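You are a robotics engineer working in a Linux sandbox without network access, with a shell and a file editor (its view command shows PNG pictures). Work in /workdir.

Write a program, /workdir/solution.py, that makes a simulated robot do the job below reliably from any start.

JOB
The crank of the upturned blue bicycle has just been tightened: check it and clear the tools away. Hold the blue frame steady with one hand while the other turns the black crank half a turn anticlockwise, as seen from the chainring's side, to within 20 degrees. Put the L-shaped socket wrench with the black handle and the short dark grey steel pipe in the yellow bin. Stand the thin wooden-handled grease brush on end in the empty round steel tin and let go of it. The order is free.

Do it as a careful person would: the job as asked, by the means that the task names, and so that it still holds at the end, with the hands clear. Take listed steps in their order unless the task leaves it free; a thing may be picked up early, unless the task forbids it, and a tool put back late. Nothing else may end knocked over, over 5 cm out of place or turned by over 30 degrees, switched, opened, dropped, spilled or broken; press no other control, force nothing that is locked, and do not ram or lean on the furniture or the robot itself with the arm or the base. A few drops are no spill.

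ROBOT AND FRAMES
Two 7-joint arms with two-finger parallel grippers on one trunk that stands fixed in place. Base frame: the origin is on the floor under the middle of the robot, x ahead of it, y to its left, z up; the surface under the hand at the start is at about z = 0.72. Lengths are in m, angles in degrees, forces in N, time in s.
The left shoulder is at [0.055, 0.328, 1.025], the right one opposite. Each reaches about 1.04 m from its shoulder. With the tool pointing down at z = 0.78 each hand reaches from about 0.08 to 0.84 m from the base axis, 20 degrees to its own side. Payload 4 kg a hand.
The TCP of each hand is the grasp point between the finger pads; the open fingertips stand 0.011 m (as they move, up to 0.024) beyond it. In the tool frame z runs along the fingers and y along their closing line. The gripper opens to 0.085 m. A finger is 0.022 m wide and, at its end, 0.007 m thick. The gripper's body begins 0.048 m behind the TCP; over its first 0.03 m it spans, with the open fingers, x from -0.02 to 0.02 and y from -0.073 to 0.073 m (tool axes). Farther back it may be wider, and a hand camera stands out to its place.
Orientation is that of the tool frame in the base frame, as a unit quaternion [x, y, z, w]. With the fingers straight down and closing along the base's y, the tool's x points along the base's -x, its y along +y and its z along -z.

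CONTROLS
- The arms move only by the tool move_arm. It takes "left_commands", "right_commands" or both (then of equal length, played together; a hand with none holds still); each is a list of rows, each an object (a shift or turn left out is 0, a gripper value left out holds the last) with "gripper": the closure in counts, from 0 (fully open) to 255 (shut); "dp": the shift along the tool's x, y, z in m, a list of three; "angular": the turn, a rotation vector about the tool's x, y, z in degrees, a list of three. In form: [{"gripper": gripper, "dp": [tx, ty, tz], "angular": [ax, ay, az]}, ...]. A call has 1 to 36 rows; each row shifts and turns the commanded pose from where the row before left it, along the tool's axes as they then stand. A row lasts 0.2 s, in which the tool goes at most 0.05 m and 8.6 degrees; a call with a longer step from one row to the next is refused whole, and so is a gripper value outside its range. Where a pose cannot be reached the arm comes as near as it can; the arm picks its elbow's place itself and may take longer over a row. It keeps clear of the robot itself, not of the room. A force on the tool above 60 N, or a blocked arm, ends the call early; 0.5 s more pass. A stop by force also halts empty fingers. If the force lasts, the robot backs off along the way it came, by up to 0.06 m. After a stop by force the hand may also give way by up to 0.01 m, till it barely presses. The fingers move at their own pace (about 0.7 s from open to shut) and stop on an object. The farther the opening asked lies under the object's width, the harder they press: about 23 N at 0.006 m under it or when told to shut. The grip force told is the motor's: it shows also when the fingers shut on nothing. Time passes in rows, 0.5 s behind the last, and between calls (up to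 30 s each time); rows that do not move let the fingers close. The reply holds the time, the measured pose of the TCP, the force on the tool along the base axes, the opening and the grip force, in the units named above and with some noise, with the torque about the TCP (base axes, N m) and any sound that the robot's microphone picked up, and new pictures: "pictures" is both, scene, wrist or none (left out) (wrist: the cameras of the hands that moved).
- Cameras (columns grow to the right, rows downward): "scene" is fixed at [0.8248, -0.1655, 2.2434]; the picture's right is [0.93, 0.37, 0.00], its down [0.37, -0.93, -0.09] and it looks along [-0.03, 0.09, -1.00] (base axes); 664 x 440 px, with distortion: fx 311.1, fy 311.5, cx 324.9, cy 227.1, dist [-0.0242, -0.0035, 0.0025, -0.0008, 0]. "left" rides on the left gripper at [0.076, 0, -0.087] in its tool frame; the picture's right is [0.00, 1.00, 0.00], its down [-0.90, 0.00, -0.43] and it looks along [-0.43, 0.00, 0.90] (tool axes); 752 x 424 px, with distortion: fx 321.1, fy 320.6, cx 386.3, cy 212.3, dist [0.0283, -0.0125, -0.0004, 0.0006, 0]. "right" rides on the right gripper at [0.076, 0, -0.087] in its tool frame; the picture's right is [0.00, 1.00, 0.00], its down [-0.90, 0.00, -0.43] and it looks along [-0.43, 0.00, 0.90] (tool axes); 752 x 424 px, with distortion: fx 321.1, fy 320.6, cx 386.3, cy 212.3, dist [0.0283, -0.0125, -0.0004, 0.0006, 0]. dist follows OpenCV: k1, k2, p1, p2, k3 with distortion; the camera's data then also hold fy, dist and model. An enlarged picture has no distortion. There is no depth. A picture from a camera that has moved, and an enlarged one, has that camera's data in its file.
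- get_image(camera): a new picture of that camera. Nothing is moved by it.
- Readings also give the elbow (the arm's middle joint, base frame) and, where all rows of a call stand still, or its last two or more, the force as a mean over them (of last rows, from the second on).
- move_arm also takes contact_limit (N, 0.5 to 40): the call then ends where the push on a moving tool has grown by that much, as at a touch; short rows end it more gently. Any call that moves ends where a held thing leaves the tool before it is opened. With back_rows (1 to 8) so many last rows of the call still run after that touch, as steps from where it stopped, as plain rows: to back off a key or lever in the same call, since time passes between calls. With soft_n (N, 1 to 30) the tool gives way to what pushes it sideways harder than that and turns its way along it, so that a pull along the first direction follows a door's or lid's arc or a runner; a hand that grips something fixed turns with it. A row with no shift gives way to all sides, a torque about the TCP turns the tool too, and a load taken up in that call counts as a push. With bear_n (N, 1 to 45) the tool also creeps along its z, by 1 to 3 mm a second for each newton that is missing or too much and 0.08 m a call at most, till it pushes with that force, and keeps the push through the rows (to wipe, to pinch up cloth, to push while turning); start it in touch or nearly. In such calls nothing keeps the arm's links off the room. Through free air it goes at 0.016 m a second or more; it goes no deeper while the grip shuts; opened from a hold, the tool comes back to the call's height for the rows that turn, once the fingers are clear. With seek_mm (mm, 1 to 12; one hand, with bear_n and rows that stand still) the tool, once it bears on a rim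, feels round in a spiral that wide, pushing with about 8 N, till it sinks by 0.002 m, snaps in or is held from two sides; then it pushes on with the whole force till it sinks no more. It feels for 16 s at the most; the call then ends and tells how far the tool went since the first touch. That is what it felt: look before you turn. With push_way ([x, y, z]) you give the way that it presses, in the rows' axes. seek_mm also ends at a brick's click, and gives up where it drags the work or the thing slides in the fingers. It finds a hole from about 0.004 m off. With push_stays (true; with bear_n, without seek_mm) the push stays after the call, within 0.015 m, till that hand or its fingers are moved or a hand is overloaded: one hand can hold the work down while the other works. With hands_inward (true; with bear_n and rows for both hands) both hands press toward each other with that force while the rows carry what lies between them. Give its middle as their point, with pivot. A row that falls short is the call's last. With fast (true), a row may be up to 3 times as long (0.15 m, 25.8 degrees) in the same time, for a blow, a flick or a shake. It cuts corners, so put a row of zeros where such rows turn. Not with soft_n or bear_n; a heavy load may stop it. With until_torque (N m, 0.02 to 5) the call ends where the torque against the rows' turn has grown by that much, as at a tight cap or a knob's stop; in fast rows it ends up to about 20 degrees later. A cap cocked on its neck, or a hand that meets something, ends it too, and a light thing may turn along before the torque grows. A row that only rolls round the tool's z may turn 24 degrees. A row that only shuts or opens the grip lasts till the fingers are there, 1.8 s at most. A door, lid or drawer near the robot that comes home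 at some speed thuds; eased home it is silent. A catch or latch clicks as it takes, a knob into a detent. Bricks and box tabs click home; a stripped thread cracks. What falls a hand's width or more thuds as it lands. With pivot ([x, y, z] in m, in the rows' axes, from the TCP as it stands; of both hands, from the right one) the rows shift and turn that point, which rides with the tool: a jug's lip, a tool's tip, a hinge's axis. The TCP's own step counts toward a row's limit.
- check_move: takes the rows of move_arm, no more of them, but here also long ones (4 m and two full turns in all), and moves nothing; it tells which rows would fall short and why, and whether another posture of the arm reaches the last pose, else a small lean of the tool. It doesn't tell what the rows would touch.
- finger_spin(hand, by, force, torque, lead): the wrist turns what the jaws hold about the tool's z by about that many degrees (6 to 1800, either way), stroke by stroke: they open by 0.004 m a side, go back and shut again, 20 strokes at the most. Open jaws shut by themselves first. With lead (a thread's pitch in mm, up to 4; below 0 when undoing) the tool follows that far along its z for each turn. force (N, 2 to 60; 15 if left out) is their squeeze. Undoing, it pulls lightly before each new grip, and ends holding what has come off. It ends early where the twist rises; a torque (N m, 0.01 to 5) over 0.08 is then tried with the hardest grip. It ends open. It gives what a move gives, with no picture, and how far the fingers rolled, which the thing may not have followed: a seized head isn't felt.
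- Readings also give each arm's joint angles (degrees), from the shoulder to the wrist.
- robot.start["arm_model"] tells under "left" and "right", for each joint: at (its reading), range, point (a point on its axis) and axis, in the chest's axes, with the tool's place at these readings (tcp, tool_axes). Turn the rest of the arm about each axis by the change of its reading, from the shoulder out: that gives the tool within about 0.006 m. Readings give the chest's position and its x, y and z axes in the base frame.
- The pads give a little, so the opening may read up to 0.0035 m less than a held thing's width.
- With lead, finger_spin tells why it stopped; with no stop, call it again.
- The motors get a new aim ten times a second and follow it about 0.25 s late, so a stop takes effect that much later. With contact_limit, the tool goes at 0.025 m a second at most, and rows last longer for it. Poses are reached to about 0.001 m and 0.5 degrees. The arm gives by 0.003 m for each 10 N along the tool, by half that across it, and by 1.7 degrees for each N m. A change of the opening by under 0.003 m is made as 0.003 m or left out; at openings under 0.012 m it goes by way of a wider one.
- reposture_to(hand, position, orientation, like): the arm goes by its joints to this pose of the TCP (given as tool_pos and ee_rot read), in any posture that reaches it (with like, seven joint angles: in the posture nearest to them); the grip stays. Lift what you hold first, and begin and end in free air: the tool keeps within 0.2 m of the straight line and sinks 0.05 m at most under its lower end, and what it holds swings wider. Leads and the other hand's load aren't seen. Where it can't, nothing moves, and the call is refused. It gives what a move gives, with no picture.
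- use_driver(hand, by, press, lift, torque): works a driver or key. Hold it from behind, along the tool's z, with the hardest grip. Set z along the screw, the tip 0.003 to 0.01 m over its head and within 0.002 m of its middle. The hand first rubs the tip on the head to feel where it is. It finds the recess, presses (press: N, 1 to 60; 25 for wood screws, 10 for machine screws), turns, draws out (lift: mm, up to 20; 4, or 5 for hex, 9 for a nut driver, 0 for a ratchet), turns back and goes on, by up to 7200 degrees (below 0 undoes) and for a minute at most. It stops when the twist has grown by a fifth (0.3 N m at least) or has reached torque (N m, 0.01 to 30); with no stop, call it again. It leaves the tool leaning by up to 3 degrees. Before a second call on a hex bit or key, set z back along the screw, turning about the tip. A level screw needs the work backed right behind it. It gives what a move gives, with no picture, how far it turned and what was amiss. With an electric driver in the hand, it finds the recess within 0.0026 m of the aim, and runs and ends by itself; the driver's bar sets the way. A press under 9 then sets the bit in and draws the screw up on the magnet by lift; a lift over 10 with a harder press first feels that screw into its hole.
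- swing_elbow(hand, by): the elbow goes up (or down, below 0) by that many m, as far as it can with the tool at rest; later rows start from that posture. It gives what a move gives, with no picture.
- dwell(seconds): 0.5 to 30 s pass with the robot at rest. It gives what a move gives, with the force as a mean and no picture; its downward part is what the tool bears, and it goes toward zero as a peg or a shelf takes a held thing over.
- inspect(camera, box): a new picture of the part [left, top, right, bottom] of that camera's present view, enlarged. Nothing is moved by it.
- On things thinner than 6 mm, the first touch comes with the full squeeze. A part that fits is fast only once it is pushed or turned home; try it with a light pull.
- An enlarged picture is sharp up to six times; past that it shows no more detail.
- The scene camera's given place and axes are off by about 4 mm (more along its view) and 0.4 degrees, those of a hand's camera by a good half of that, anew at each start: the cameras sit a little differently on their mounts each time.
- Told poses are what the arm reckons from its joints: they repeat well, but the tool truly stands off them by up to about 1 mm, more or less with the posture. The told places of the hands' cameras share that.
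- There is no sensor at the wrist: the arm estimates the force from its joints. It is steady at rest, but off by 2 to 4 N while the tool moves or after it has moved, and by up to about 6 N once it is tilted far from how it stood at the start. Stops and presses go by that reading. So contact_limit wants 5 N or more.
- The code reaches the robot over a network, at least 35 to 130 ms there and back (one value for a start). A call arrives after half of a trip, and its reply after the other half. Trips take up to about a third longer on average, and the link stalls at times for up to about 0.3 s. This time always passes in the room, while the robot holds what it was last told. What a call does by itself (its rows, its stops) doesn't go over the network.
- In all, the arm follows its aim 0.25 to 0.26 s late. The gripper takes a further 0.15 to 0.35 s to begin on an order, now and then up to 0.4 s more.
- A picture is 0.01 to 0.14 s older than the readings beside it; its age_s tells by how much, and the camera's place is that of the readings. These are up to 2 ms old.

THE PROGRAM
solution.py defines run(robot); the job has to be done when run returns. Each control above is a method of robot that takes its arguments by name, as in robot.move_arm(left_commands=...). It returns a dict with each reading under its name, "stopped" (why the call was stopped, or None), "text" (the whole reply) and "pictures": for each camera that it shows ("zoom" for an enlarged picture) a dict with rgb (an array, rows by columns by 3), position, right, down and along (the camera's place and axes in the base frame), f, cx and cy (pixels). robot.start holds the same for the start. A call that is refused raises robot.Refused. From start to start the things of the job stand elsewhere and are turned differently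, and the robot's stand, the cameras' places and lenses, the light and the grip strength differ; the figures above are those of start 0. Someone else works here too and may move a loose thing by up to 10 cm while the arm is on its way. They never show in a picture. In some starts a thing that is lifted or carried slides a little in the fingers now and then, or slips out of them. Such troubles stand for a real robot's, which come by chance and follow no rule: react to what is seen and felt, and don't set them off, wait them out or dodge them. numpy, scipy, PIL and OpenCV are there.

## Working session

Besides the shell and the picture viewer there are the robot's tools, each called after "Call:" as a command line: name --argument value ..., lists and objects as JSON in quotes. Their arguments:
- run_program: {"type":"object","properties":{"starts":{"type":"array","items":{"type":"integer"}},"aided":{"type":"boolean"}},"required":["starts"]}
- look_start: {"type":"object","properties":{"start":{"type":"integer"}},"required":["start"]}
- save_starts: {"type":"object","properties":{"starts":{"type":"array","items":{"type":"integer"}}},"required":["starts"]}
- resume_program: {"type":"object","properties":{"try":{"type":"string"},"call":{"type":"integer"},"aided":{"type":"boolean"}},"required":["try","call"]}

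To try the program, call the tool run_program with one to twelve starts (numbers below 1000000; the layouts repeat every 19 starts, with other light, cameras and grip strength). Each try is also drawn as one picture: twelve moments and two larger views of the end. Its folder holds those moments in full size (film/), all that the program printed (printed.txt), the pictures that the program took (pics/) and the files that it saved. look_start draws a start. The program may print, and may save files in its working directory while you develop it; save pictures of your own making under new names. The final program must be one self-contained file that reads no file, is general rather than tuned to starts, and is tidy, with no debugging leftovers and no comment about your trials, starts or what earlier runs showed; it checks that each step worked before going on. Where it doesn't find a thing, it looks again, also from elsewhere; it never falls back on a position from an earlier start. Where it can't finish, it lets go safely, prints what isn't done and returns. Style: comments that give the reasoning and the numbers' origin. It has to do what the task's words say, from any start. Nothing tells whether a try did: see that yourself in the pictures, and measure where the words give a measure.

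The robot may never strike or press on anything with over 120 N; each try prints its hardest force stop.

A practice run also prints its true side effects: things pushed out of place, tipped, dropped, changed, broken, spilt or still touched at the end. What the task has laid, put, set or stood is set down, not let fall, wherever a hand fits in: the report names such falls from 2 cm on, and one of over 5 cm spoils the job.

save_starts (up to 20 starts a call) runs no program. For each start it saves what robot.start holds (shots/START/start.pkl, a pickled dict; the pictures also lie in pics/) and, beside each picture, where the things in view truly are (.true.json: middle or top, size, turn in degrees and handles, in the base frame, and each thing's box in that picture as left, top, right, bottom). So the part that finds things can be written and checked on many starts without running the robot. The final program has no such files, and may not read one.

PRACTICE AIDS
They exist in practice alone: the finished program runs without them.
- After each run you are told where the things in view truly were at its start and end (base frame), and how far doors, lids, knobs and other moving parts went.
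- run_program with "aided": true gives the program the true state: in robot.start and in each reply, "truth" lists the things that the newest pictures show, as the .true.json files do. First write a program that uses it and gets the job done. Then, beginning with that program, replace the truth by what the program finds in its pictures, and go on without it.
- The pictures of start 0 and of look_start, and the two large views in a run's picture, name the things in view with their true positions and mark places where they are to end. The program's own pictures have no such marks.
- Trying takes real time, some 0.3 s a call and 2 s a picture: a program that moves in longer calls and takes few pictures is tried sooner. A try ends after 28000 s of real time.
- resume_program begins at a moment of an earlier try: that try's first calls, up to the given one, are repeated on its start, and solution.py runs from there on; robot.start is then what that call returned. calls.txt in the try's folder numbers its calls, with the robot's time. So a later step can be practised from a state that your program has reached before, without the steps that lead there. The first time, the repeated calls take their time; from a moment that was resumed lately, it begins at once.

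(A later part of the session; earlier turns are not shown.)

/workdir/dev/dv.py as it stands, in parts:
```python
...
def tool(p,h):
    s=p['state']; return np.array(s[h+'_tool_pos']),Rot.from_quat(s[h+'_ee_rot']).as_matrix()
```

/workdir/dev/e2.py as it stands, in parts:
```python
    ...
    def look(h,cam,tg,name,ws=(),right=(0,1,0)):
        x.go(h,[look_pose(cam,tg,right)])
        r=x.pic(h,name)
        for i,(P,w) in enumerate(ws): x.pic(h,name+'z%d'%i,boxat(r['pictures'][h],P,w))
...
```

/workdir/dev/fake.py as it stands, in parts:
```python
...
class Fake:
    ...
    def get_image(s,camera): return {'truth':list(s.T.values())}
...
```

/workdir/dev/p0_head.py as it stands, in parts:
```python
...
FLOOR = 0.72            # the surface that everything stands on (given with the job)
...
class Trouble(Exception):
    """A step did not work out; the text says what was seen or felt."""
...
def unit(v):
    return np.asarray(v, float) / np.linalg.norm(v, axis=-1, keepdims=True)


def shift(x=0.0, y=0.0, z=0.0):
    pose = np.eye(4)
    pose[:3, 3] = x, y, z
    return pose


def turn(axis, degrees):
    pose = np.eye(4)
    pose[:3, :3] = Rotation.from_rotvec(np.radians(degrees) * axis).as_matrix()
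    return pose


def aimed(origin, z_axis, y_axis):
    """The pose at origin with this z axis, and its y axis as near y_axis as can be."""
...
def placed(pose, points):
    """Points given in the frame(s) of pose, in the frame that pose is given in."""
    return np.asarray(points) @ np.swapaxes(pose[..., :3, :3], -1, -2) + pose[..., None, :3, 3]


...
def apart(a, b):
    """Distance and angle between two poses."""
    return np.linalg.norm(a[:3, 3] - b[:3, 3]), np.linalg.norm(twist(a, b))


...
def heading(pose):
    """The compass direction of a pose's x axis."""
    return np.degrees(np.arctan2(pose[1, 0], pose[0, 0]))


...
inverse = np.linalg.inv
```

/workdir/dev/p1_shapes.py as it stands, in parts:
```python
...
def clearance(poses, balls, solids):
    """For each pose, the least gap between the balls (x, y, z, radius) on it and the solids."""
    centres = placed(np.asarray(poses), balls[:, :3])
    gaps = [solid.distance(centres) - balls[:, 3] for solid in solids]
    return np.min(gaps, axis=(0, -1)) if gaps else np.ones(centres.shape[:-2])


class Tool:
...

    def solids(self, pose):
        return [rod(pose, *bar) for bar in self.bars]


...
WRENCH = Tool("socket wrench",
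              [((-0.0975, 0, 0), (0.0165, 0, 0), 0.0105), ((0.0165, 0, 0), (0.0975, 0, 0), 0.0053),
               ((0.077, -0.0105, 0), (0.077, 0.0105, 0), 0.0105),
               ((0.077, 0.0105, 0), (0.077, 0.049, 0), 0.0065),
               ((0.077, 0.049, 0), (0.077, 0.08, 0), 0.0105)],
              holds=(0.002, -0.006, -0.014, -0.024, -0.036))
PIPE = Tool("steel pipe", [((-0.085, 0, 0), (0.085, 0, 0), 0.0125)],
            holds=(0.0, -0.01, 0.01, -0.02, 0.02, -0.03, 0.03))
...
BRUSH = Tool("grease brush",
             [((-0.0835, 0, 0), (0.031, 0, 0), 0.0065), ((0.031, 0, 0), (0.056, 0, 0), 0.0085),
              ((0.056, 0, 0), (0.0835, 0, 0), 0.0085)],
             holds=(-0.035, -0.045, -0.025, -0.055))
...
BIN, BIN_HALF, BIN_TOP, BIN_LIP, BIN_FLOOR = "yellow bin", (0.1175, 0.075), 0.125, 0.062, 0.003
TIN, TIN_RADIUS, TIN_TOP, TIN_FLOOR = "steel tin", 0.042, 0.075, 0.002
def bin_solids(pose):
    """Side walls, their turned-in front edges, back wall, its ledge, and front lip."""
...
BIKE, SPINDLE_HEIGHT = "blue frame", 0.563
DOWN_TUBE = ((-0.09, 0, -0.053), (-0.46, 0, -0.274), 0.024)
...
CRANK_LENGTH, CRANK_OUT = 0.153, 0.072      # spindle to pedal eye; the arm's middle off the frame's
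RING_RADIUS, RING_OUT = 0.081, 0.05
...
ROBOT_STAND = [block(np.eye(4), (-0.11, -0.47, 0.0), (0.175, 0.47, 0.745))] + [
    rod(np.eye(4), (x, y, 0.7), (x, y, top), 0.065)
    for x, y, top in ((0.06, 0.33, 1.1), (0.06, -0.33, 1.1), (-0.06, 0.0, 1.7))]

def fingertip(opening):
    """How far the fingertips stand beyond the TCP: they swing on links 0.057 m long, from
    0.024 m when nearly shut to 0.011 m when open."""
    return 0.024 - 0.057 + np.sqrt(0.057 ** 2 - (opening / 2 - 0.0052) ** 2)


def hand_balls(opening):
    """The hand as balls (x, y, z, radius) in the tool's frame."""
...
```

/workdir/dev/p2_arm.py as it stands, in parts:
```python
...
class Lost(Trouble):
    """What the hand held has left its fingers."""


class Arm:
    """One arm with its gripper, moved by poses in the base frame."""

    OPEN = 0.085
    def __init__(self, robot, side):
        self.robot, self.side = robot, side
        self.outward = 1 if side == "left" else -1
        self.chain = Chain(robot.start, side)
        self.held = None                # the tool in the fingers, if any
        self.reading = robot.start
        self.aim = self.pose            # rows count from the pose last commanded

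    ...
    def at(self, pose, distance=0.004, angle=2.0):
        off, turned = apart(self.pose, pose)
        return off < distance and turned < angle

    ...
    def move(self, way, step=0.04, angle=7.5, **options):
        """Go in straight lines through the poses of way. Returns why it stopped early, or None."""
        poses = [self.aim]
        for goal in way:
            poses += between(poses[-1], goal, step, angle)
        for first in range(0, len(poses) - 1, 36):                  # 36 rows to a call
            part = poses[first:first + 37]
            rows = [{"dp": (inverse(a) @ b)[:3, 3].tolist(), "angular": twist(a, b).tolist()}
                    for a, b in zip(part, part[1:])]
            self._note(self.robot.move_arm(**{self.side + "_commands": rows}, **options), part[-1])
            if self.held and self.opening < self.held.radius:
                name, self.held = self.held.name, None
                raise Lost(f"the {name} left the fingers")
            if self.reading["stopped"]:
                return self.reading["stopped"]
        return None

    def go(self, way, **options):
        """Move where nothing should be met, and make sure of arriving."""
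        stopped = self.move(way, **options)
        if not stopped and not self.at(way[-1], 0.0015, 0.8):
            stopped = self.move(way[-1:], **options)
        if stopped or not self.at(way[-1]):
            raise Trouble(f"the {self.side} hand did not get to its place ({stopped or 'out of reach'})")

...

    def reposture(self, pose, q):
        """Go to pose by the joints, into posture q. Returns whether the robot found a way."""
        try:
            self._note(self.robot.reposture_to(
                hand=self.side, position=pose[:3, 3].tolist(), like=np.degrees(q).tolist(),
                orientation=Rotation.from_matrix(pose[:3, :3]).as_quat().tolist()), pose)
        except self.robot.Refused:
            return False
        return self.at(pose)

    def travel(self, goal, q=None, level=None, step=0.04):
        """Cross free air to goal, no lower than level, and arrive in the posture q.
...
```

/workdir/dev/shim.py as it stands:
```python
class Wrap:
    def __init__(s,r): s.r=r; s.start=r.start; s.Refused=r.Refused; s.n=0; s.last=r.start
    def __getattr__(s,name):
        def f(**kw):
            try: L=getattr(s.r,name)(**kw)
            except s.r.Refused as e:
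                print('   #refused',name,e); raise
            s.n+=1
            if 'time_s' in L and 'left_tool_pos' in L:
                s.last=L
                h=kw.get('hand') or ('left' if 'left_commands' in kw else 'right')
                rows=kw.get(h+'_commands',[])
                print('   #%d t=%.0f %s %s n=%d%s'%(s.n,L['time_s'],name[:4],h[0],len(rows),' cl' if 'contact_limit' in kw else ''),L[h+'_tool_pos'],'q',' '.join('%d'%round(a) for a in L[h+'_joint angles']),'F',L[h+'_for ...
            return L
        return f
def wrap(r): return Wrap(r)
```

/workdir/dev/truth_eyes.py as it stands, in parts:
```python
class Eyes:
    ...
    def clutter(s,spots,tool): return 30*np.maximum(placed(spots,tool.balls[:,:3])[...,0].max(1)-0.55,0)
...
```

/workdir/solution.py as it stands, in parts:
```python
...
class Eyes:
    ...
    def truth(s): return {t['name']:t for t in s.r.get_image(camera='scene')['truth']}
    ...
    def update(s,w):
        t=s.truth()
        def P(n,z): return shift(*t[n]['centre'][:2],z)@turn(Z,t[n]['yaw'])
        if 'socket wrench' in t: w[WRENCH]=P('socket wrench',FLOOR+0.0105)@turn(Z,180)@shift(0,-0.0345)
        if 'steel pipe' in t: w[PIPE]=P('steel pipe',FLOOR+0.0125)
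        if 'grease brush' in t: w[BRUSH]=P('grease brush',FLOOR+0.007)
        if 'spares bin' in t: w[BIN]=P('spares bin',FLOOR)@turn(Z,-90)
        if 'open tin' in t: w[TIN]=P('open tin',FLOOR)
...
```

View /workdir/v/m.png

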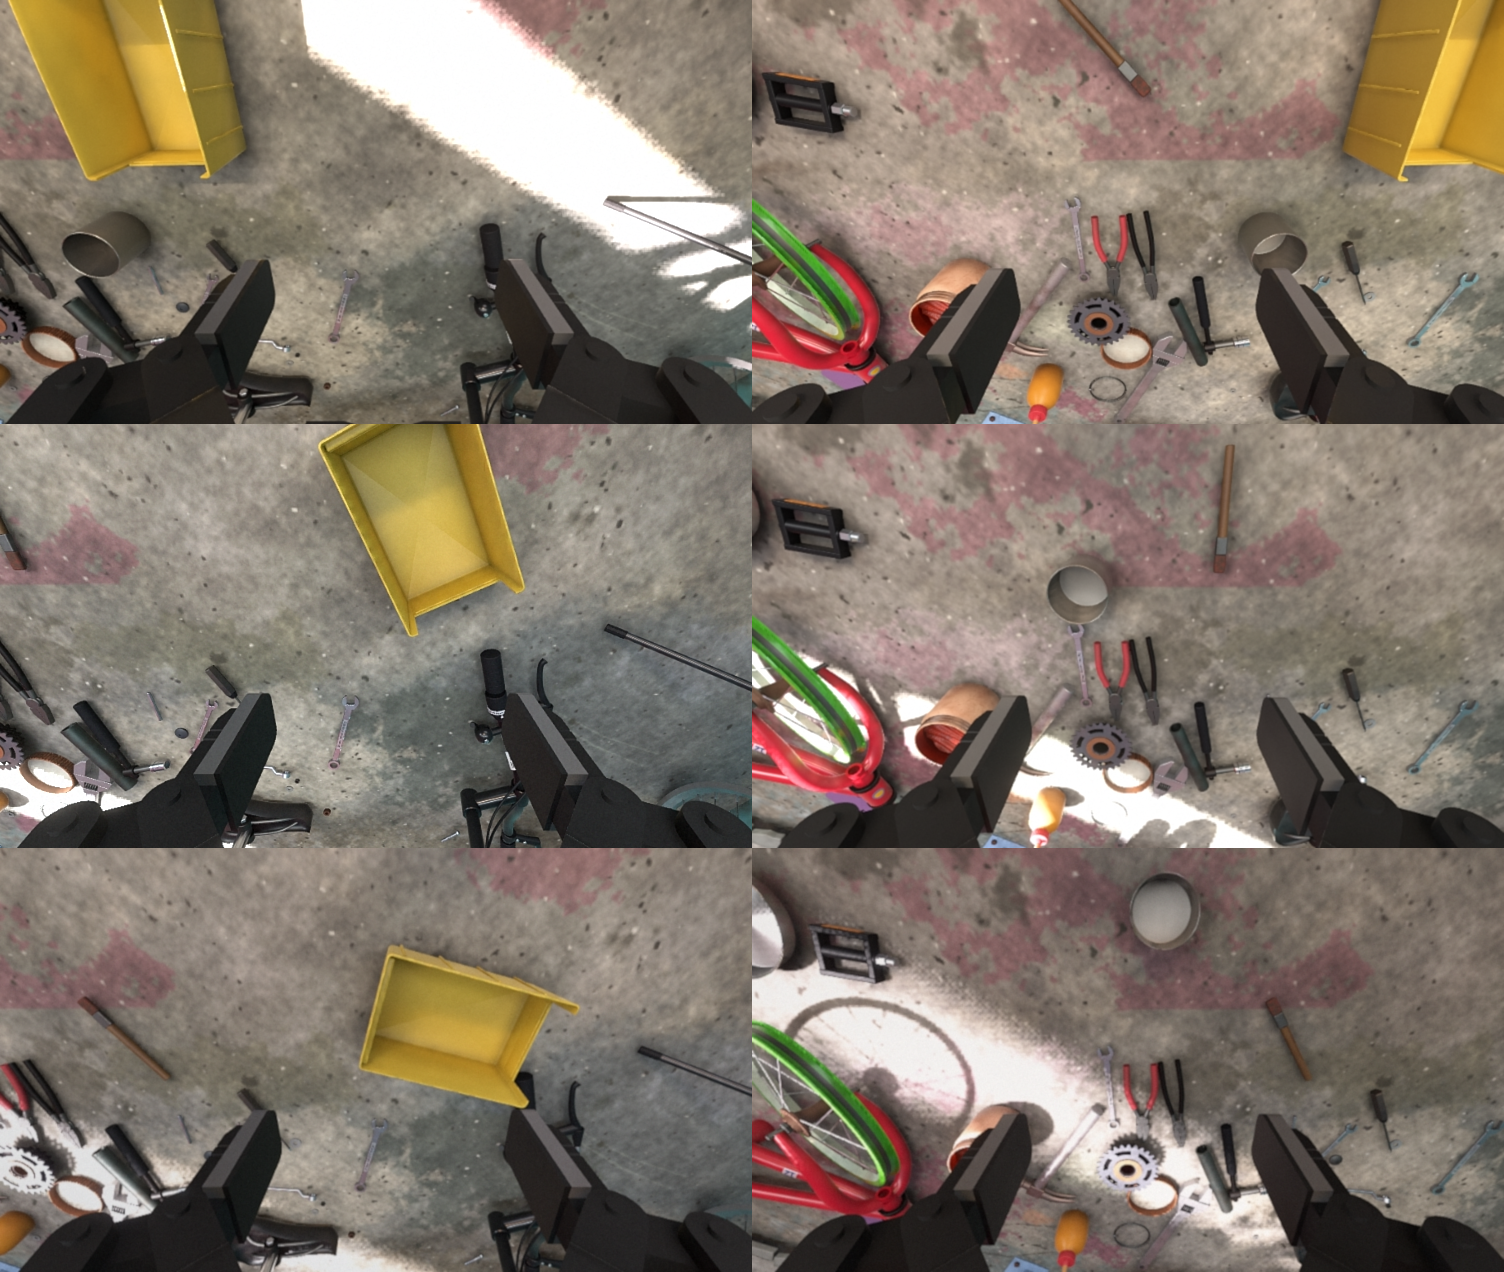

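```bash
cd /workdir && cp dev/p4_job.py dev/p4_job_v1.py && python3 - <<'E'
import re
s=open('dev/p2_arm.py').read()
s=s.replace('''        self.held = None                # the tool in the fingers, if any
''','''        self.held = self.hold = None    # the tool in the fingers, and its pose in the hand
''')
s=s.replace('''    def reposture(self, pose, q):''','''    def look(self):
        """A new picture from this hand's camera."""
        return View(self.robot.get_image(camera=self.side), self)

    def reposture(self, pose, q):''')
open('dev/p2_arm.py','w').write(s)
E
cat > dev/p4_job.py <<'E'

# ---------------------------------------------------------------- the job

CRUISE = FLOOR + 0.185      # a TCP this high keeps fingers and load 0.03 m over the bin's rim
DOWN = turn(X, 180)         # fingers down, with the hand's camera on the +x side
PLAY = 0.012                # how much wider than a tool the fingers open round it
TOUCH = 6.0                 # N: the lightest contact that stands out of the force reading's drift
ATTEMPTS = 8                # a tool may be moved, slip, or need passing across, and more than once

# Spots on the floor to look at, with the distance to look from. The first four show all that the
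# hands reach; the others show it from elsewhere, for what was hidden or in glare.
LOOKOUTS = [(0.42, 0.2, 0.55), (0.42, -0.2, 0.55), (0.76, -0.16, 0.42), (0.72, 0.16, 0.42),
            (0.36, 0.0, 0.4), (0.58, -0.05, 0.4), (0.58, -0.4, 0.4), (0.34, -0.42, 0.4),
            (0.34, 0.4, 0.4), (0.56, 0.34, 0.4), (0.84, -0.36, 0.36), (0.86, -0.06, 0.34)]


def lifted(pose, height):
    """Pose, raised to a TCP height."""
    return shift(z=height - pose[2, 3]) @ pose


def levelled(pose):
    """The pose with the same origin and compass direction whose z axis points up."""
    return shift(*pose[:3, 3]) @ turn(Z, heading(pose))


def gazing(camera, target):
    """The hand's pose that has its camera at this place and the target in the middle of the
    picture's upper half, which the fingers leave free: 9 degrees off the tool's z axis."""
    way = np.subtract(target, camera)
    return aimed(camera, way, np.cross(way, Z)) @ turn(Y, 9) @ shift(*-CAMERA)


class Job:
    def __init__(self, robot):
        self.left, self.right = self.arms = Arm(robot, "left"), Arm(robot, "right")
        self.where = {}             # the pose at which each thing was last seen
        self.floor = FloorMap()

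    # ------------------------------------------------------------ common

    def solids(self, *but):
        """Everything known to be in the way, except the things named."""
        shapes = {BIKE: bike_solids, BIN: bin_solids, TIN: tin_solids,
                  WRENCH: WRENCH.solids, PIPE: PIPE.solids, BRUSH: BRUSH.solids}
        return ROBOT_STAND + [solid for thing, pose in self.where.items() if thing not in but
                              for solid in shapes[thing](pose)]

    @staticmethod
    def easiest(arm, paths, costs, batch=24):
        """The path with the least cost and strain together, as (path, first posture, that sum),
        or None. Paths are tried cheapest first, until no further one can win."""
        order = [k for k in np.argsort(costs) if np.isfinite(costs[k])]
        best = None
        for first in range(0, len(order), batch):
            part = order[first:first + batch]
            if best and costs[part[0]] >= best[2]:
                break
            postures, strains = arm.chain.postures([paths[k] for k in part])
            sums = strains + [costs[k] for k in part]
            k = sums.argmin()
            if sums[k] < (best[2] if best else np.inf):
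                best = paths[part[k]], postures[k], sums[k]
        return best

    @staticmethod
    def rest(arm):
        """Go out to the arm's own side, where it is in the way of nothing."""
        aside = shift(0.33, 0.55 * arm.outward, FLOOR + 0.42) @ DOWN
        if not arm.at(aside, 0.02, 10):
            arm.travel(aside)

    def make_room(self, arm):
        self.rest(self.left if arm is self.right else self.right)

    def unfold(self):
        """Turn each hand's camera outward, which brings all joints near the middle of their range."""
        for arm in self.arms:
            goal = shift(*arm.pose[:3, 3]) @ DOWN
            if not arm.reposture(goal, arm.chain.postures([[goal]])[0][0]):
                arm.travel(goal)

    # ------------------------------------------------------------ looking

    def look_down(self, x, y, distance, arm=None):
        """Look at a spot on the floor, from as nearly overhead as the arm and the bicycle allow."""
        arm = arm or (self.left if y > 0 else self.right)
        bearing = np.degrees(np.arctan2(y - 0.33 * arm.outward, x))
        slants = np.array([-20, -9, 0, 10, 20, 30, 40])
        poses = np.array([shift(x, y, FLOOR) @ turn(Z, bearing / 2) @ turn(Y, -slant)
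                          @ shift(z=distance) @ DOWN @ turn(Y, 9) @ shift(*-CAMERA)
                          for slant in slants])
        free = clearance(poses, hand_balls(arm.OPEN), self.solids()) > 0.06
        choice = self.easiest(arm, poses[:, None], np.where(free, np.abs(slants) / 40, np.inf))
        if not choice:
            raise Trouble(f"the {arm.side} hand cannot look at the floor at {x:.2f}, {y:.2f}")
        self.make_room(arm)
        if not arm.held and arm.opening < 0.08:
            arm.grip(arm.OPEN)
        arm.travel(choice[0][0], choice[1])
        view = arm.look()
        self.floor.add(view)
        return view

    def search(self, *things):
        """Look over the floor until the place of each of these things is known."""
        for lookout in LOOKOUTS:
            if all(thing in self.where for thing in things):
                return
            try:
                view = self.look_down(*lookout)
            except Trouble as trouble:
                print(f"Looking from elsewhere: {trouble}.")
                continue
            for thing in (BIN, TIN, WRENCH, PIPE, BRUSH):
                if thing not in self.where and (pose := find(thing, view)) is not None:
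                    self.where[thing] = pose
        if missing := [str(thing) for thing in things if thing not in self.where]:
            raise Trouble("nowhere to be seen: " + ", ".join(missing))

    def watch(self, thing, arm):
        """Look at a thing from where the hand is, until it is at rest. Returns its pose."""
        for _ in range(5):
            before, pose = self.where.pop(thing), find(thing, arm.look(), self.where.get(thing))
            if pose is None:
                self.strayed[thing] = before
                raise Trouble(f"the {thing} is no longer where it was")
            self.where[thing] = pose
            off, turned = apart(levelled(before), levelled(pose))
            if off < 0.004 and turned < 3:
                return pose
        raise Trouble(f"the {thing} does not come to rest")

    def locate(self, thing):
        """Make sure of a thing's place: first round where it was last known, then everywhere."""
        if thing not in self.where and thing in self.strayed:
            last = self.strayed.pop(thing)
            pose = find(thing, self.look_down(*last[:2, 3], 0.45))
            if pose is not None:
                self.where[thing] = pose
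        self.search(thing)

    # ------------------------------------------------------------ crank

    def find_bike(self):
        """Both hands look ahead; the two pictures together give the frame's place."""
        for x, y, z in ((0.42, 0.24, 1.25), (0.36, 0.3, 1.15), (0.46, 0.2, 1.35)):
            views = []
            for arm in self.arms:
                arm.travel(gazing((x, y * arm.outward, z), (1.0, 0.1 * arm.outward, 1.25)))
                views.append(arm.look())
            if (pose := find_frame(views)) is not None:
                self.where[BIKE] = pose
                return
        raise Trouble("the blue frame is nowhere to be seen")

    def read_crank(self):
        """Look at the chainring from two places; this also sets the frame's place exactly.
        Returns the crank's angle, anticlockwise from the rear."""
        for places in (((0.14, -0.3, -0.02), (-0.06, -0.3, -0.06)),
                       ((0.1, -0.27, -0.12), (-0.02, -0.27, 0.06))):
            views = []
            for place in places:
                camera, spindle = placed(self.where[BIKE], [place, (0, -CRANK_OUT, 0)])
                self.right.travel(gazing(camera, spindle) @ turn(Y, 8))
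                views.append(self.right.look())
            if seen := find_crank(views, self.where[BIKE]):
                self.where[BIKE], angle = seen
                return angle
        raise Trouble("the crank cannot be made out")

    def hold_frame(self):
        """Grip the down tube with the left hand, far enough from the spindle to leave the other
        hand its circle. Returns the pose to withdraw to."""
        arm, (a, b, radius) = self.left, DOWN_TUBE
        along = unit(np.subtract(b, a))
        grips = [self.where[BIKE] @ aimed(a + 0.2 * along, Y, way * np.cross(along, Y))
                 for way in (1, -1)]
        choice = self.easiest(arm, [[grip @ shift(z=-back) for back in (0.22, 0.15, 0.07, 0.0)]
                                    for grip in grips], [0, 0])
        if not choice:
            raise Trouble("the frame is out of reach")
        path, posture, _ = choice
        arm.travel(path[0], posture)
        arm.go(path[1:2])
        arm.look()
        arm.go(path[2:3])
        arm.go(path[3:], contact_limit=10)
        arm.grip(0)
        if abs(arm.opening - 2 * radius) > 0.012:
            raise Trouble(f"the fingers met {arm.opening:.3f} m, which is not the down tube")
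        return path[0]

    def swing_crank(self, begin, end):
        """Take the crank arm with the right hand and carry it from one angle to another."""
        arm, bike = self.right, self.where[BIKE]
        # The fingers go just outside the chainring. Leaning outward by 18 degrees, the hand has
        # its wrist on the spindle's axis, so the arm stays nearly still while the hand rolls.
        lean = np.radians(18)
        grips = [aimed((RING_RADIUS + 0.027, -CRANK_OUT, 0), np.cos(lean) * Y + np.sin(lean) * X, way * Z)
                 for way in (1, -1)]
        angles = np.linspace(begin, end, 2 + int(abs(end - begin) / 12))
        back = -bike[:3, 1]
        paths = []
        for grip in grips:
            arc = [bike @ turn(Y, -angle) @ grip for angle in angles]
            paths.append([shift(*0.16 * back) @ arc[0], shift(*0.1 * back) @ arc[0],
                          arc[0] @ shift(z=-0.05), *arc,
                          arc[-1] @ shift(z=-0.05), shift(*0.1 * back) @ arc[-1],
                          shift(*0.16 * back) @ arc[-1]])
        choice = self.easiest(arm, paths, [0, 0])
        if not choice:
            raise Trouble("the crank's circle is out of reach")
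        path, posture, _ = choice
        arm.grip(0.05)
        arm.travel(path[0], posture)
        arm.go(path[1:3])
        arm.go(path[3:4], contact_limit=10)
        arm.grip(0)
        if not 0.012 < arm.opening < 0.028:
            raise Trouble(f"the fingers met {arm.opening:.3f} m, which is not the crank arm")
        arm.move(path[4:-3], angle=4.1)
        arm.grip(0.05)
        arm.go(path[-3:])
        arm.grip(arm.OPEN)

    def turn_crank(self):
        angle = self.read_crank()
        goal = angle + 180
        away = self.hold_frame()
        self.swing_crank(angle, goal)
        print("crank", angle, self.read_crank())
        self.left.grip(self.left.OPEN)
        self.left.go([away])

    # ------------------------------------------------------------ taking a tool

    def grasps(self, tool):
        """The ways to take a lying tool, as (tool poses, their costs)."""
        lying = self.where[tool]
        opening = 2 * tool.radius + PLAY
        tips = [(x, y * (opening / 2 + 0.0075), fingertip(opening - PLAY / 2))
                for x in (-0.011, 0.011) for y in (-1, 1)]
        if tool is BRUSH:
            # Leaning toward the handle's end, the hand still points well down once the brush
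            # is upright.
            leans = [(0, 30, 0.0), (0, 22, 0.2), (0, 12, 0.5), (0, 0, 0.8), (0, -15, 1.2),
                     (180, -22, 0.6), (180, -10, 0.8), (180, 5, 1.0), (180, 20, 1.3)]
        else:
            # Leaning away from its camera, the hand is narrow enough for the bin either way round.
            leans = [(flip, pitch, abs(pitch - 10) / 40) for flip in (0, 180)
                     for pitch in (0, 10, 18, 26, 34)]
        # The wrench goes in with the hand leaning over its socket, so it is taken that way.
        rolls = (-8 * np.sign(lying[2, 2]), 0) if tool is WRENCH else (0,)
        poses, costs = [], []
        for hold, roll, (flip, pitch, cost), aside in itertools.product(
                tool.holds, rolls, leans, (0, -0.003, 0.003)):
            pose = (levelled(lying) @ shift(hold, aside) @ turn(X, roll) @ turn(Z, flip)
                    @ turn(Y, -pitch) @ DOWN)
            # As deep as can be: the lowest corner of a fingertip ends 1.5 mm over the floor.
            sink = (placed(pose, tips)[:, 2].min() - FLOOR - 0.0015) / -pose[2, 2]
            poses.append(pose @ shift(z=sink))
            costs.append(cost + 20 * abs(hold - tool.holds[0]) + 60 * abs(aside)
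                         + 0.03 * abs(roll - rolls[0]))
        poses = np.array(poses)
        gaps = np.min([clearance(poses @ shift(z=-back), hand_balls(opening), self.solids(tool))
                       for back in (0, 0.03, 0.08)], axis=0)
        # A gap under 5 mm costs; a finger that grazes a round neighbour only rolls it aside.
        costs = costs + 150 * np.maximum(0.005 - gaps, 0)
        return poses, np.where(gaps > -0.004, costs, np.inf)

    @staticmethod
    def approach(grasp):
        """From over a grasp down into it; the last stretch runs along the fingers."""
        return [lifted(grasp @ shift(z=-0.1), CRUISE), grasp @ shift(z=-0.045), grasp]

    def plan_take(self, tool, destination):
        """The best (arm, grasp, posture) for which destination(arm, tool, hold) has a place."""
        poses, costs = self.grasps(tool)
        order = [k for k in np.argsort(costs)[:120] if np.isfinite(costs[k])]
        best, least = None, np.inf
        for arm in self.arms if order else ():
            postures, strains = arm.chain.postures([self.approach(poses[k]) for k in order])
            sums = costs[order] + strains
            tried = []
            for n in np.argsort(sums):
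                grasp = poses[order[n]]
                if sums[n] >= least:
                    break
                # Grasps that are turned alike have the same places open to them.
                if any(apart(grasp, other)[1] < 3 for other in tried):
                    continue
                tried.append(grasp)
                place = destination(arm, tool, inverse(grasp) @ self.where[tool])
                if place and sums[n] + place[2] < least:
                    best, least = (arm, grasp, postures[n]), sums[n] + place[2]
        return best

    def take(self, tool, arm, grasp, posture):
        """Close in on the tool, looking at it again at each stop, then grip and lift it."""
        self.make_room(arm)
        planned = levelled(self.where[tool])
        arm.grip(2 * tool.radius + PLAY)
        arm.travel(self.approach(grasp)[0], posture)
        for stop in (1, 2):
            seen = levelled(self.watch(tool, arm))
            off, turned = apart(planned, seen)
            if off > 0.015 or turned > 8:
                raise Trouble(f"the {tool} lies {off:.3f} m and {turned:.0f} degrees off the plan")
            over, near, goal = self.approach(seen @ inverse(planned) @ grasp)
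            arm.go([near])
        arm.move([goal], contact_limit=TOUCH)
        if not arm.at(goal, 0.005):
            raise Trouble(f"the fingers met something beside the {tool}")
        arm.grip(0)
        if abs(arm.opening - 2 * tool.radius) > 0.005:
            raise Trouble(f"the fingers met {arm.opening:.3f} m, which is not the {tool}")
        arm.held, arm.hold = tool, inverse(arm.pose) @ self.where.pop(tool)
        arm.hold[1, 3] = 0          # closing has drawn it to the middle
        arm.go([shift(z=0.04) @ arm.aim], step=0.012)
        self.check_hold(arm, arm.look())
        arm.go([over], step=0.03)

    def check_hold(self, arm, view):
        """See how the tool lies in the fingers now."""
        hold = find_hold(arm.held, view, arm.hold)
        if hold is not None:
            arm.hold = hold

    def let_go(self, arm):
        tool, arm.held = arm.held, None
        self.where[tool] = arm.pose @ arm.hold
        arm.grip(2 * tool.radius + 0.007)

    @staticmethod
    def lying_flat(hold):
        """The hand's pose over a tool that lies along x at the origin, the side up that it was
        taken from."""
        hand = inverse(hold)
        return hand if hand[2, 2] < 0 else turn(X, 180) @ hand

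    def carry(self, arm, container, destination, level):
        """Bring the tool over its container, and see that both are as the plan has them.
        Returns the path that goes on from there."""
        for _ in range(4):
            place = destination(arm, arm.held, arm.hold)
            if not place:
                raise Trouble(f"the {arm.side} hand cannot bring the {arm.held} into the {container}")
            path, posture, _ = place
            if arm.at(path[0], 0.03, 12):
                arm.go(path[:1], step=0.02)
            else:
                arm.travel(path[0], posture, level=level, step=0.03)
            planned = inverse(self.where[container]) @ arm.pose @ arm.hold
            self.check_hold(arm, arm.look())
            off, turned = apart(planned, inverse(self.watch(container, arm)) @ arm.pose @ arm.hold)
            if off < 0.003 and turned < 3:
                return path
        raise Trouble(f"the {arm.held} does not stay lined up with the {container}")

    # ------------------------------------------------------------ bin

    def place_in_bin(self, arm, tool, hold):
        """Where the hand can lay the tool on the bin's floor: (path, posture, cost) or None."""
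        box = self.where[BIN]
        load = np.column_stack([placed(hold, tool.balls[:, :3]), tool.balls[:, 3]])
        hand = hand_balls(2 * tool.radius + 0.007)
        poses, costs = [], []
        for way, roll in itertools.product((0, 180), range(-24, 25, 4)):
            pose = turn(Z, way) @ turn(X, roll) @ self.lying_flat(hold)
            # The knuckles are the widest part, so they go in the middle.
            knuckles = placed(pose, [(0, 0, -0.073)])[0]
            lowest = (placed(pose, load[:, :3])[:, 2] - load[:, 3]).min()
            for along in np.arange(-0.02, 0.025, 0.004):
                poses.append(box @ shift(along, -knuckles[1], BIN_FLOOR - lowest) @ pose)
                costs.append(60 * (-lowest - tool.radius) + abs(roll) / 100)
        poses = np.array(poses)
        balls = np.vstack([hand, load])
        walls = np.min([clearance(shift(z=up) @ poses, balls, bin_solids(box))
                        for up in np.arange(0, 0.13, 0.02)], axis=0)
        # The pipe has to cross the wrench's socket, but should miss its handle.
        inside = [solid for other in (WRENCH, PIPE) if other in self.where
                  for solid in other.solids(self.where[other])[:2]]
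        contents = clearance(poses, balls, inside)
        costs = (costs + 200 * np.maximum(0.008 - walls, 0) + 20 * np.maximum(0.03 - walls, 0)
                 + 100 * np.maximum(0.006 - contents, 0))
        costs[(walls < 0.002) | (clearance(poses, hand, self.solids(BIN, WRENCH, PIPE)) < 0.01)] = np.inf
        return self.easiest(arm, [[lifted(pose, CRUISE), shift(z=0.07) @ pose, pose] for pose in poses],
                            costs)

    def lay_in_bin(self, arm):
        path = self.carry(arm, BIN, self.place_in_bin, CRUISE)
        arm.move([shift(z=-0.003) @ path[-1]], contact_limit=TOUCH)
        arm.look()
        # It may come to rest on the other tool, which is 0.025 m thick at most.
        if arm.pose[2, 3] > path[-1][2, 3] + 0.035:
            raise Trouble(f"the {arm.held} met something over the bin's floor")
        self.let_go(arm)
        arm.go([path[0]], step=0.02)

    # ------------------------------------------------------------ floor

    def place_on_floor(self, arm, tool, hold):
        """A free spot that both hands reach, to take the tool anew: (path, posture, cost) or None."""
        spots = np.array([shift(x, y, FLOOR + tool.radius) @ turn(Z, yaw)
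                          for x in np.arange(0.36, 0.57, 0.025) for y in np.arange(-0.15, 0.151, 0.025)
                          for yaw in range(0, 360, 30)])
        poses = spots @ self.lying_flat(hold)
        spots = poses @ hold
        solids = self.solids(tool)
        gaps = np.minimum(clearance(spots, tool.balls, solids),
                          clearance(poses, hand_balls(0.04), solids))
        costs = (30 * np.maximum(0.06 - gaps, 0) + 2 * np.abs(spots[:, 1, 3])
                 + self.floor.clutter(placed(spots, tool.balls[:, :3])))
        costs[gaps < 0.02] = np.inf
        return self.easiest(arm, [[lifted(pose, CRUISE), pose] for pose in poses], costs)

    def lay_on_floor(self, arm):
        place = self.place_on_floor(arm, arm.held, arm.hold)
        if not place:
            raise Trouble(f"there is no free spot to lay the {arm.held} on")
        (over, pose), posture, _ = place
        arm.travel(over, posture, step=0.03)
        arm.go([shift(z=0.04) @ pose], step=0.025)
        arm.move([shift(z=-0.003) @ pose], contact_limit=TOUCH)
        self.let_go(arm)
        arm.go([arm.aim @ shift(z=-0.045), over], step=0.02)

    # ------------------------------------------------------------ tin

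    def place_in_tin(self, arm, tool, hold):
        """Where the hand can stand the brush in the tin: (path, posture, cost) or None."""
        # Bristles down, it leans on the rim by 13 degrees: enough not to topple the other way,
        # too little for its foot to slide (that takes a friction of 0.25). It leans away from
        # the hand, which then points down more steeply.
        lean = 13
        foot = TIN_RADIUS - 0.003 - tool.radius - TIN_TOP * np.tan(np.radians(lean))
        standing = (shift(-foot, 0, TIN_FLOOR + 0.001) @ turn(Y, 90 - lean)
                    @ shift(-tool.bars[-1][1][0]) @ self.lying_flat(hold))
        sides = np.array([self.where[TIN] @ turn(Z, yaw) for yaw in range(0, 360, 15)])
        poses = sides @ standing
        gaps = clearance(poses, hand_balls(0.04), self.solids(TIN, tool))
        # The arm, from the gripper's body on, has to stay well over what lies on the floor.
        low = placed(poses, hand_balls(0.04)[:, :3])[..., 2].min(1) < TIN_TOP + FLOOR + 0.02
        costs = np.where((gaps > 0.015) & ~low, 20 * np.maximum(0.05 - gaps, 0), np.inf)
        # It goes down through the middle of the tin and only then over to the rim.
        middles = sides @ shift(0.02) @ standing
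        return self.easiest(arm, [[shift(z=0.11) @ middle, shift(z=0.02) @ middle, shift(z=0.008) @ pose,
                                   pose, pose @ shift(z=-0.08)] for pose, middle in zip(poses, middles)], costs)

    def stand_in_tin(self, arm):
        path = self.carry(arm, TIN, self.place_in_tin, FLOOR + 0.28)
        arm.move(path[1:4], contact_limit=TOUCH)
        arm.look()
        if arm.pose[2, 3] > path[3][2, 3] + 0.015:
            raise Trouble("the brush met something over the tin's floor")
        self.let_go(arm)
        arm.grip(0.05)
        arm.go([path[4]], step=0.02)
        arm.go([shift(z=0.1) @ arm.aim])
        arm.look()

    # ------------------------------------------------------------ one tool, from start to end

    def recover(self):
        """After trouble: back out of wherever the hands are, and lay down what they hold."""
        for arm in self.arms:
            if arm.pose[2, 3] < CRUISE - 0.005:
                arm.go([lifted(arm.aim, CRUISE)], step=0.02)
            if arm.held:
                self.lay_on_floor(arm)

    def clear_away(self, tool, container, destination, deliver):
        for _ in range(ATTEMPTS):
            try:
                self.recover()
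                self.locate(container)
                self.locate(tool)
                plan = self.plan_take(tool, destination)
                if not plan:
                    # No hand gets it from here to there: lay it down where both reach it.
                    if not (plan := self.plan_take(tool, self.place_on_floor)):
                        raise Trouble(f"no hand can take the {tool} where it lies")
                    self.take(tool, *plan)
                    self.lay_on_floor(plan[0])
                    continue
                self.take(tool, *plan)
                deliver(plan[0])
                self.look_down(*self.where[container][:2, 3], 0.36, plan[0])
                return
            except Lost as lost:
                print(f"Trying again: {lost}.")
                self.strayed[tool] = lost.place
            except Trouble as trouble:
                print(f"Trying again: {trouble}.")


def run(robot):
    robot = wrap(robot)
    job = Job(robot)
    job.strayed = {}
    job.unfold()
    job.find_bike()
    job.turn_crank()
    job.search(BIN, TIN, WRENCH, PIPE, BRUSH)
    job.clear_away(WRENCH, BIN, job.place_in_bin, job.lay_in_bin)
    job.clear_away(PIPE, BIN, job.place_in_bin, job.lay_in_bin)
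    job.clear_away(BRUSH, TIN, job.place_in_tin, job.stand_in_tin)
    for arm in job.arms:
        job.rest(arm)
E
python3 - <<'E'
s=open('/workdir/dev/p2_arm.py').read()
s=s.replace('''    """What the hand held has left its fingers."""
''','''    """What the hand held has left its fingers."""

    def __init__(self, tool, place):
        super().__init__(f"the {tool} left the fingers")
        self.place = place
''')
s=s.replace('''                name, self.held = self.held.name, None
                raise Lost(f"the {name} left the fingers")
''','''                tool, self.held = self.held, None
                raise Lost(tool, self.pose)
''')
open('/workdir/dev/p2_arm.py','w').write(s)
s=open('/workdir/dev/p1_shapes.py').read()
s=s.replace('''    def solids(self, pose):
''','''    def __str__(self):
        return self.name

    def solids(self, pose):
''')
s=s.replace('''def fingertip(opening):''','''CAMERA = np.array([0.076, 0.0, -0.087])     # a hand camera's place in the tool's frame


def fingertip(opening):''')
open('/workdir/dev/p1_shapes.py','w').write(s)
E
cat shots/0/pics/000_right.true.json | head -c 2500; echo; cat runs/006_start8/pics/123_right.json
```

```text
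{"time_s": 0.0, "things": [{"name": "bicycle frame", "centre": [0.969, 0.11, 1.018], "size": [0.9, 0.258, 0.596], "yaw": -90.0, "tilt": 0, "foot_top_z": [0.72, 1.316]}, {"name": "crank", "centre": [0.914, 0.061, 1.289], "handles": [[0.901, -0.022, 1.327]], "moves": "turns", "axis": [-0.98, -0.17, 0.0], "pivot": [0.96, 0.08, 1.283], "now": -0.5, "shut_open": [0.0, 360.0]}, {"name": "socket wrench", "centre": [0.753, -0.122, 0.73], "size": [0.195, 0.021, 0.09], "yaw": -168.0, "tilt": 90, "foot_top_z": [0.72, 0.741], "box": [464, 273, 503, 351]}, {"name": "spares bin", "centre": [0.363, 0.399, 0.782], "size": [0.15, 0.235, 0.125], "yaw": -156.0, "tilt": 0, "foot_top_z": [0.72, 0.845], "handles": [[0.316, 0.503, 0.785]]}, {"name": "steel pipe", "centre": [0.797, -0.184, 0.732], "size": [0.17, 0.025, 0.025], "yaw": -157.0, "tilt": 0, "foot_top_z": [0.72, 0.745], "box": [439, 294, 477, 363]}, {"name": "grease brush", "centre": [0.515, -0.037, 0.727], "size": [0.167, 0.017, 0.014], "yaw": 100.0, "tilt": 0, "foot_top_z": [0.719, 0.734], "box": [511, 189, 619, 212]}, {"name": "open tin", "centre": [0.406, -0.388, 0.757], "size": [0.084, 0.084, 0.075], "yaw": 108.0, "tilt": 0, "foot_top_z": [0.72, 0.795], "box": [312, 106, 377, 177]}]}
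{"position": [0.5533, 0.3599, 1.0075], "right": [0.1362, -0.9025, -0.4085], "down": [-0.9895, -0.1441, -0.0117], "along": [-0.0483, 0.4058, -0.9127], "f": 321.1, "cx": 386.3, "cy": 212.3, "fy": 320.6, "dist": [0.0283, -0.0125, -0.0004, 0.0006, 0], "model": "radial", "age_s": 0.033}
```

```bash
cd /workdir && cat > dev/truth_eyes.py <<'E'

import pickle,sys
NAMES={WRENCH:'socket wrench',PIPE:'steel pipe',BRUSH:'grease brush',BIN:'spares bin',TIN:'open tin'}
class View:
    n=0; mem={}
    def __init__(s,reply,arm):
        s.truth={t['name']:t for t in reply['truth']}; s.arm=arm; s.hand=arm.pose
        View.mem.update(s.truth)
        View.n+=1
        f=sys._getframe(2); tag=f.f_code.co_name+'<'+f.f_back.f_code.co_name
        if 'pictures' in reply:
            pickle.dump(dict(pic=reply['pictures'][arm.side],truth=s.truth,hand=arm.pose,opening=arm.opening,side=arm.side,tag=tag,held=str(arm.held) if arm.held else None,hold=arm.hold),open('v%03d.pkl'%View.n,'wb'))
        print('  view',View.n,tag,*['| %s %s y%d t%d'%(n.split()[-1],t['centre'],t['yaw'],t['tilt']) for n,t in s.truth.items() if n in NAMES.values()])
class FloorMap:
    def add(s,v): pass
    def clutter(s,pts): return 30*np.maximum(pts[...,0].max(1)-0.55,0)
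def find(thing,view,near=None):
    t=view.truth.get(NAMES[thing])
    if not t: return None
    def P(z): return shift(*t['centre'][:2],z)@turn(Z,t['yaw'])
    if thing is WRENCH:
        # the sign of the tilt does not tell the side up
        return P(FLOOR+0.0105)@turn(Z,180)@shift(0,-0.0345)
    if thing is PIPE: return P(FLOOR+0.0125)
    if thing is BRUSH: return P(FLOOR+0.007)
    if thing==BIN: return P(FLOOR)@turn(Z,-90)
    return shift(*t['centre'][:2],FLOOR)
def find_frame(views): return shift(*View.mem['crank']['pivot'])@turn(Z,-80)
def find_crank(views,bike): return bike,26+View.mem['crank']['now']
def find_hold(tool,view,hold):
    t=view.truth.get(tool.name)
    if not t: print('   HOLD unseen'); return None
    c=placed(inverse(view.hand@hold),[t['centre']])[0]-((0,0.0345,0) if tool is WRENCH else 0)
    ends=placed(view.hand@hold,tool.balls[:,:3])[:,2]
    print('   HOLD',tool,'off',(c*1000).round(1),'z',t['foot_top_z'],'expected',[round((ends-tool.balls[:,3]).min(),3),round((ends+tool.balls[:,3]).max(),3)])
    return hold@shift(c[0],0,c[2]) if abs(c[0])>0.002 else hold
E
cat > dev/build.sh <<'E'
#!/bin/sh
cd /workdir
case $1 in
truth) cat dev/p0_head.py dev/p1_shapes.py dev/p2_arm.py dev/truth_eyes.py dev/shim.py dev/p4_job.py > solution.py;;
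esac
E
chmod +x dev/build.sh; echo >> dev/shim.py; dev/build.sh truth
sed -i 's/^    def get_image(s,camera).*/    def get_image(s,camera): return {"truth":[dict(t) for t in s.T.values()]}/' dev/fake.py
OMP_NUM_THREADS=1 python3 dev/fake.py $(seq 0 18) > /tmp/f.txt 2>&1; grep -n "===\|Trying\|Looking\|Error\|Trouble\|short" /tmp/f.txt | cut -c1-200 | head -120
```

```text
1:=== start 0
15:    raise Trouble(f"a place is out of the {self.side} arm's reach")
16:<run_path>.Trouble: a place is out of the left arm's reach
17:=== cpu 0.0
18:=== start 1
32:    raise Trouble(f"a place is out of the {self.side} arm's reach")
33:<run_path>.Trouble: a place is out of the left arm's reach
34:=== cpu 0.0
35:=== start 2
49:    raise Trouble(f"a place is out of the {self.side} arm's reach")
50:<run_path>.Trouble: a place is out of the left arm's reach
51:=== cpu 0.0
52:=== start 3
66:    raise Trouble(f"a place is out of the {self.side} arm's reach")
67:<run_path>.Trouble: a place is out of the left arm's reach
68:=== cpu 0.0
69:=== start 4
83:    raise Trouble(f"a place is out of the {self.side} arm's reach")
84:<run_path>.Trouble: a place is out of the left arm's reach
85:=== cpu 0.0
86:=== start 5
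100:    raise Trouble(f"a place is out of the {self.side} arm's reach")
101:<run_path>.Trouble: a place is out of the left arm's reach
102:=== cpu 0.0
103:=== start 6
117:    raise Trouble(f"a place is out of the {self.side} arm's reach")
118:<run_path>.Trouble: a place is out of the left arm's reach
119:=== cpu 0.0
120:=== start 7
134:    raise Trouble(f"a place is out of the {self.side} arm's reach")
135:<run_path>.Trouble: a place is out of the left arm's reach
136:=== cpu 0.0
137:=== start 8
151:    raise Trouble(f"a place is out of the {self.side} arm's reach")
152:<run_path>.Trouble: a place is out of the left arm's reach
153:=== cpu 0.0
154:=== start 9
168:    raise Trouble(f"a place is out of the {self.side} arm's reach")
169:<run_path>.Trouble: a place is out of the left arm's reach
170:=== cpu 0.0
171:=== start 10
185:    raise Trouble(f"a place is out of the {self.side} arm's reach")
186:<run_path>.Trouble: a place is out of the left arm's reach
187:=== cpu 0.0
188:=== start 11
202:    raise Trouble(f"a place is out of the {self.side} arm's reach")
203:<run_path>.Trouble: a place is out of the left arm's reach
204:=== cpu 0.0
205:=== start 12
219:    raise Trouble(f"a place is out of the {self.side} arm's reach")
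220:<run_path>.Trouble: a place is out of the left arm's reach
221:=== cpu 0.0
222:=== start 13
236:    raise Trouble(f"a place is out of the {self.side} arm's reach")
237:<run_path>.Trouble: a place is out of the left arm's reach
238:=== cpu 0.0
239:=== start 14
253:    raise Trouble(f"a place is out of the {self.side} arm's reach")
254:<run_path>.Trouble: a place is out of the left arm's reach
255:=== cpu 0.0
256:=== start 15
270:    raise Trouble(f"a place is out of the {self.side} arm's reach")
271:<run_path>.Trouble: a place is out of the left arm's reach
272:=== cpu 0.0
273:=== start 16
287:    raise Trouble(f"a place is out of the {self.side} arm's reach")
288:<run_path>.Trouble: a place is out of the left arm's reach
289:=== cpu 0.0
290:=== start 17
304:    raise Trouble(f"a place is out of the {self.side} arm's reach")
305:<run_path>.Trouble: a place is out of the left arm's reach
306:=== cpu 0.0
307:=== start 18
321:    raise Trouble(f"a place is out of the {self.side} arm's reach")
322:<run_path>.Trouble: a place is out of the left arm's reach
323:=== cpu 0.0
```

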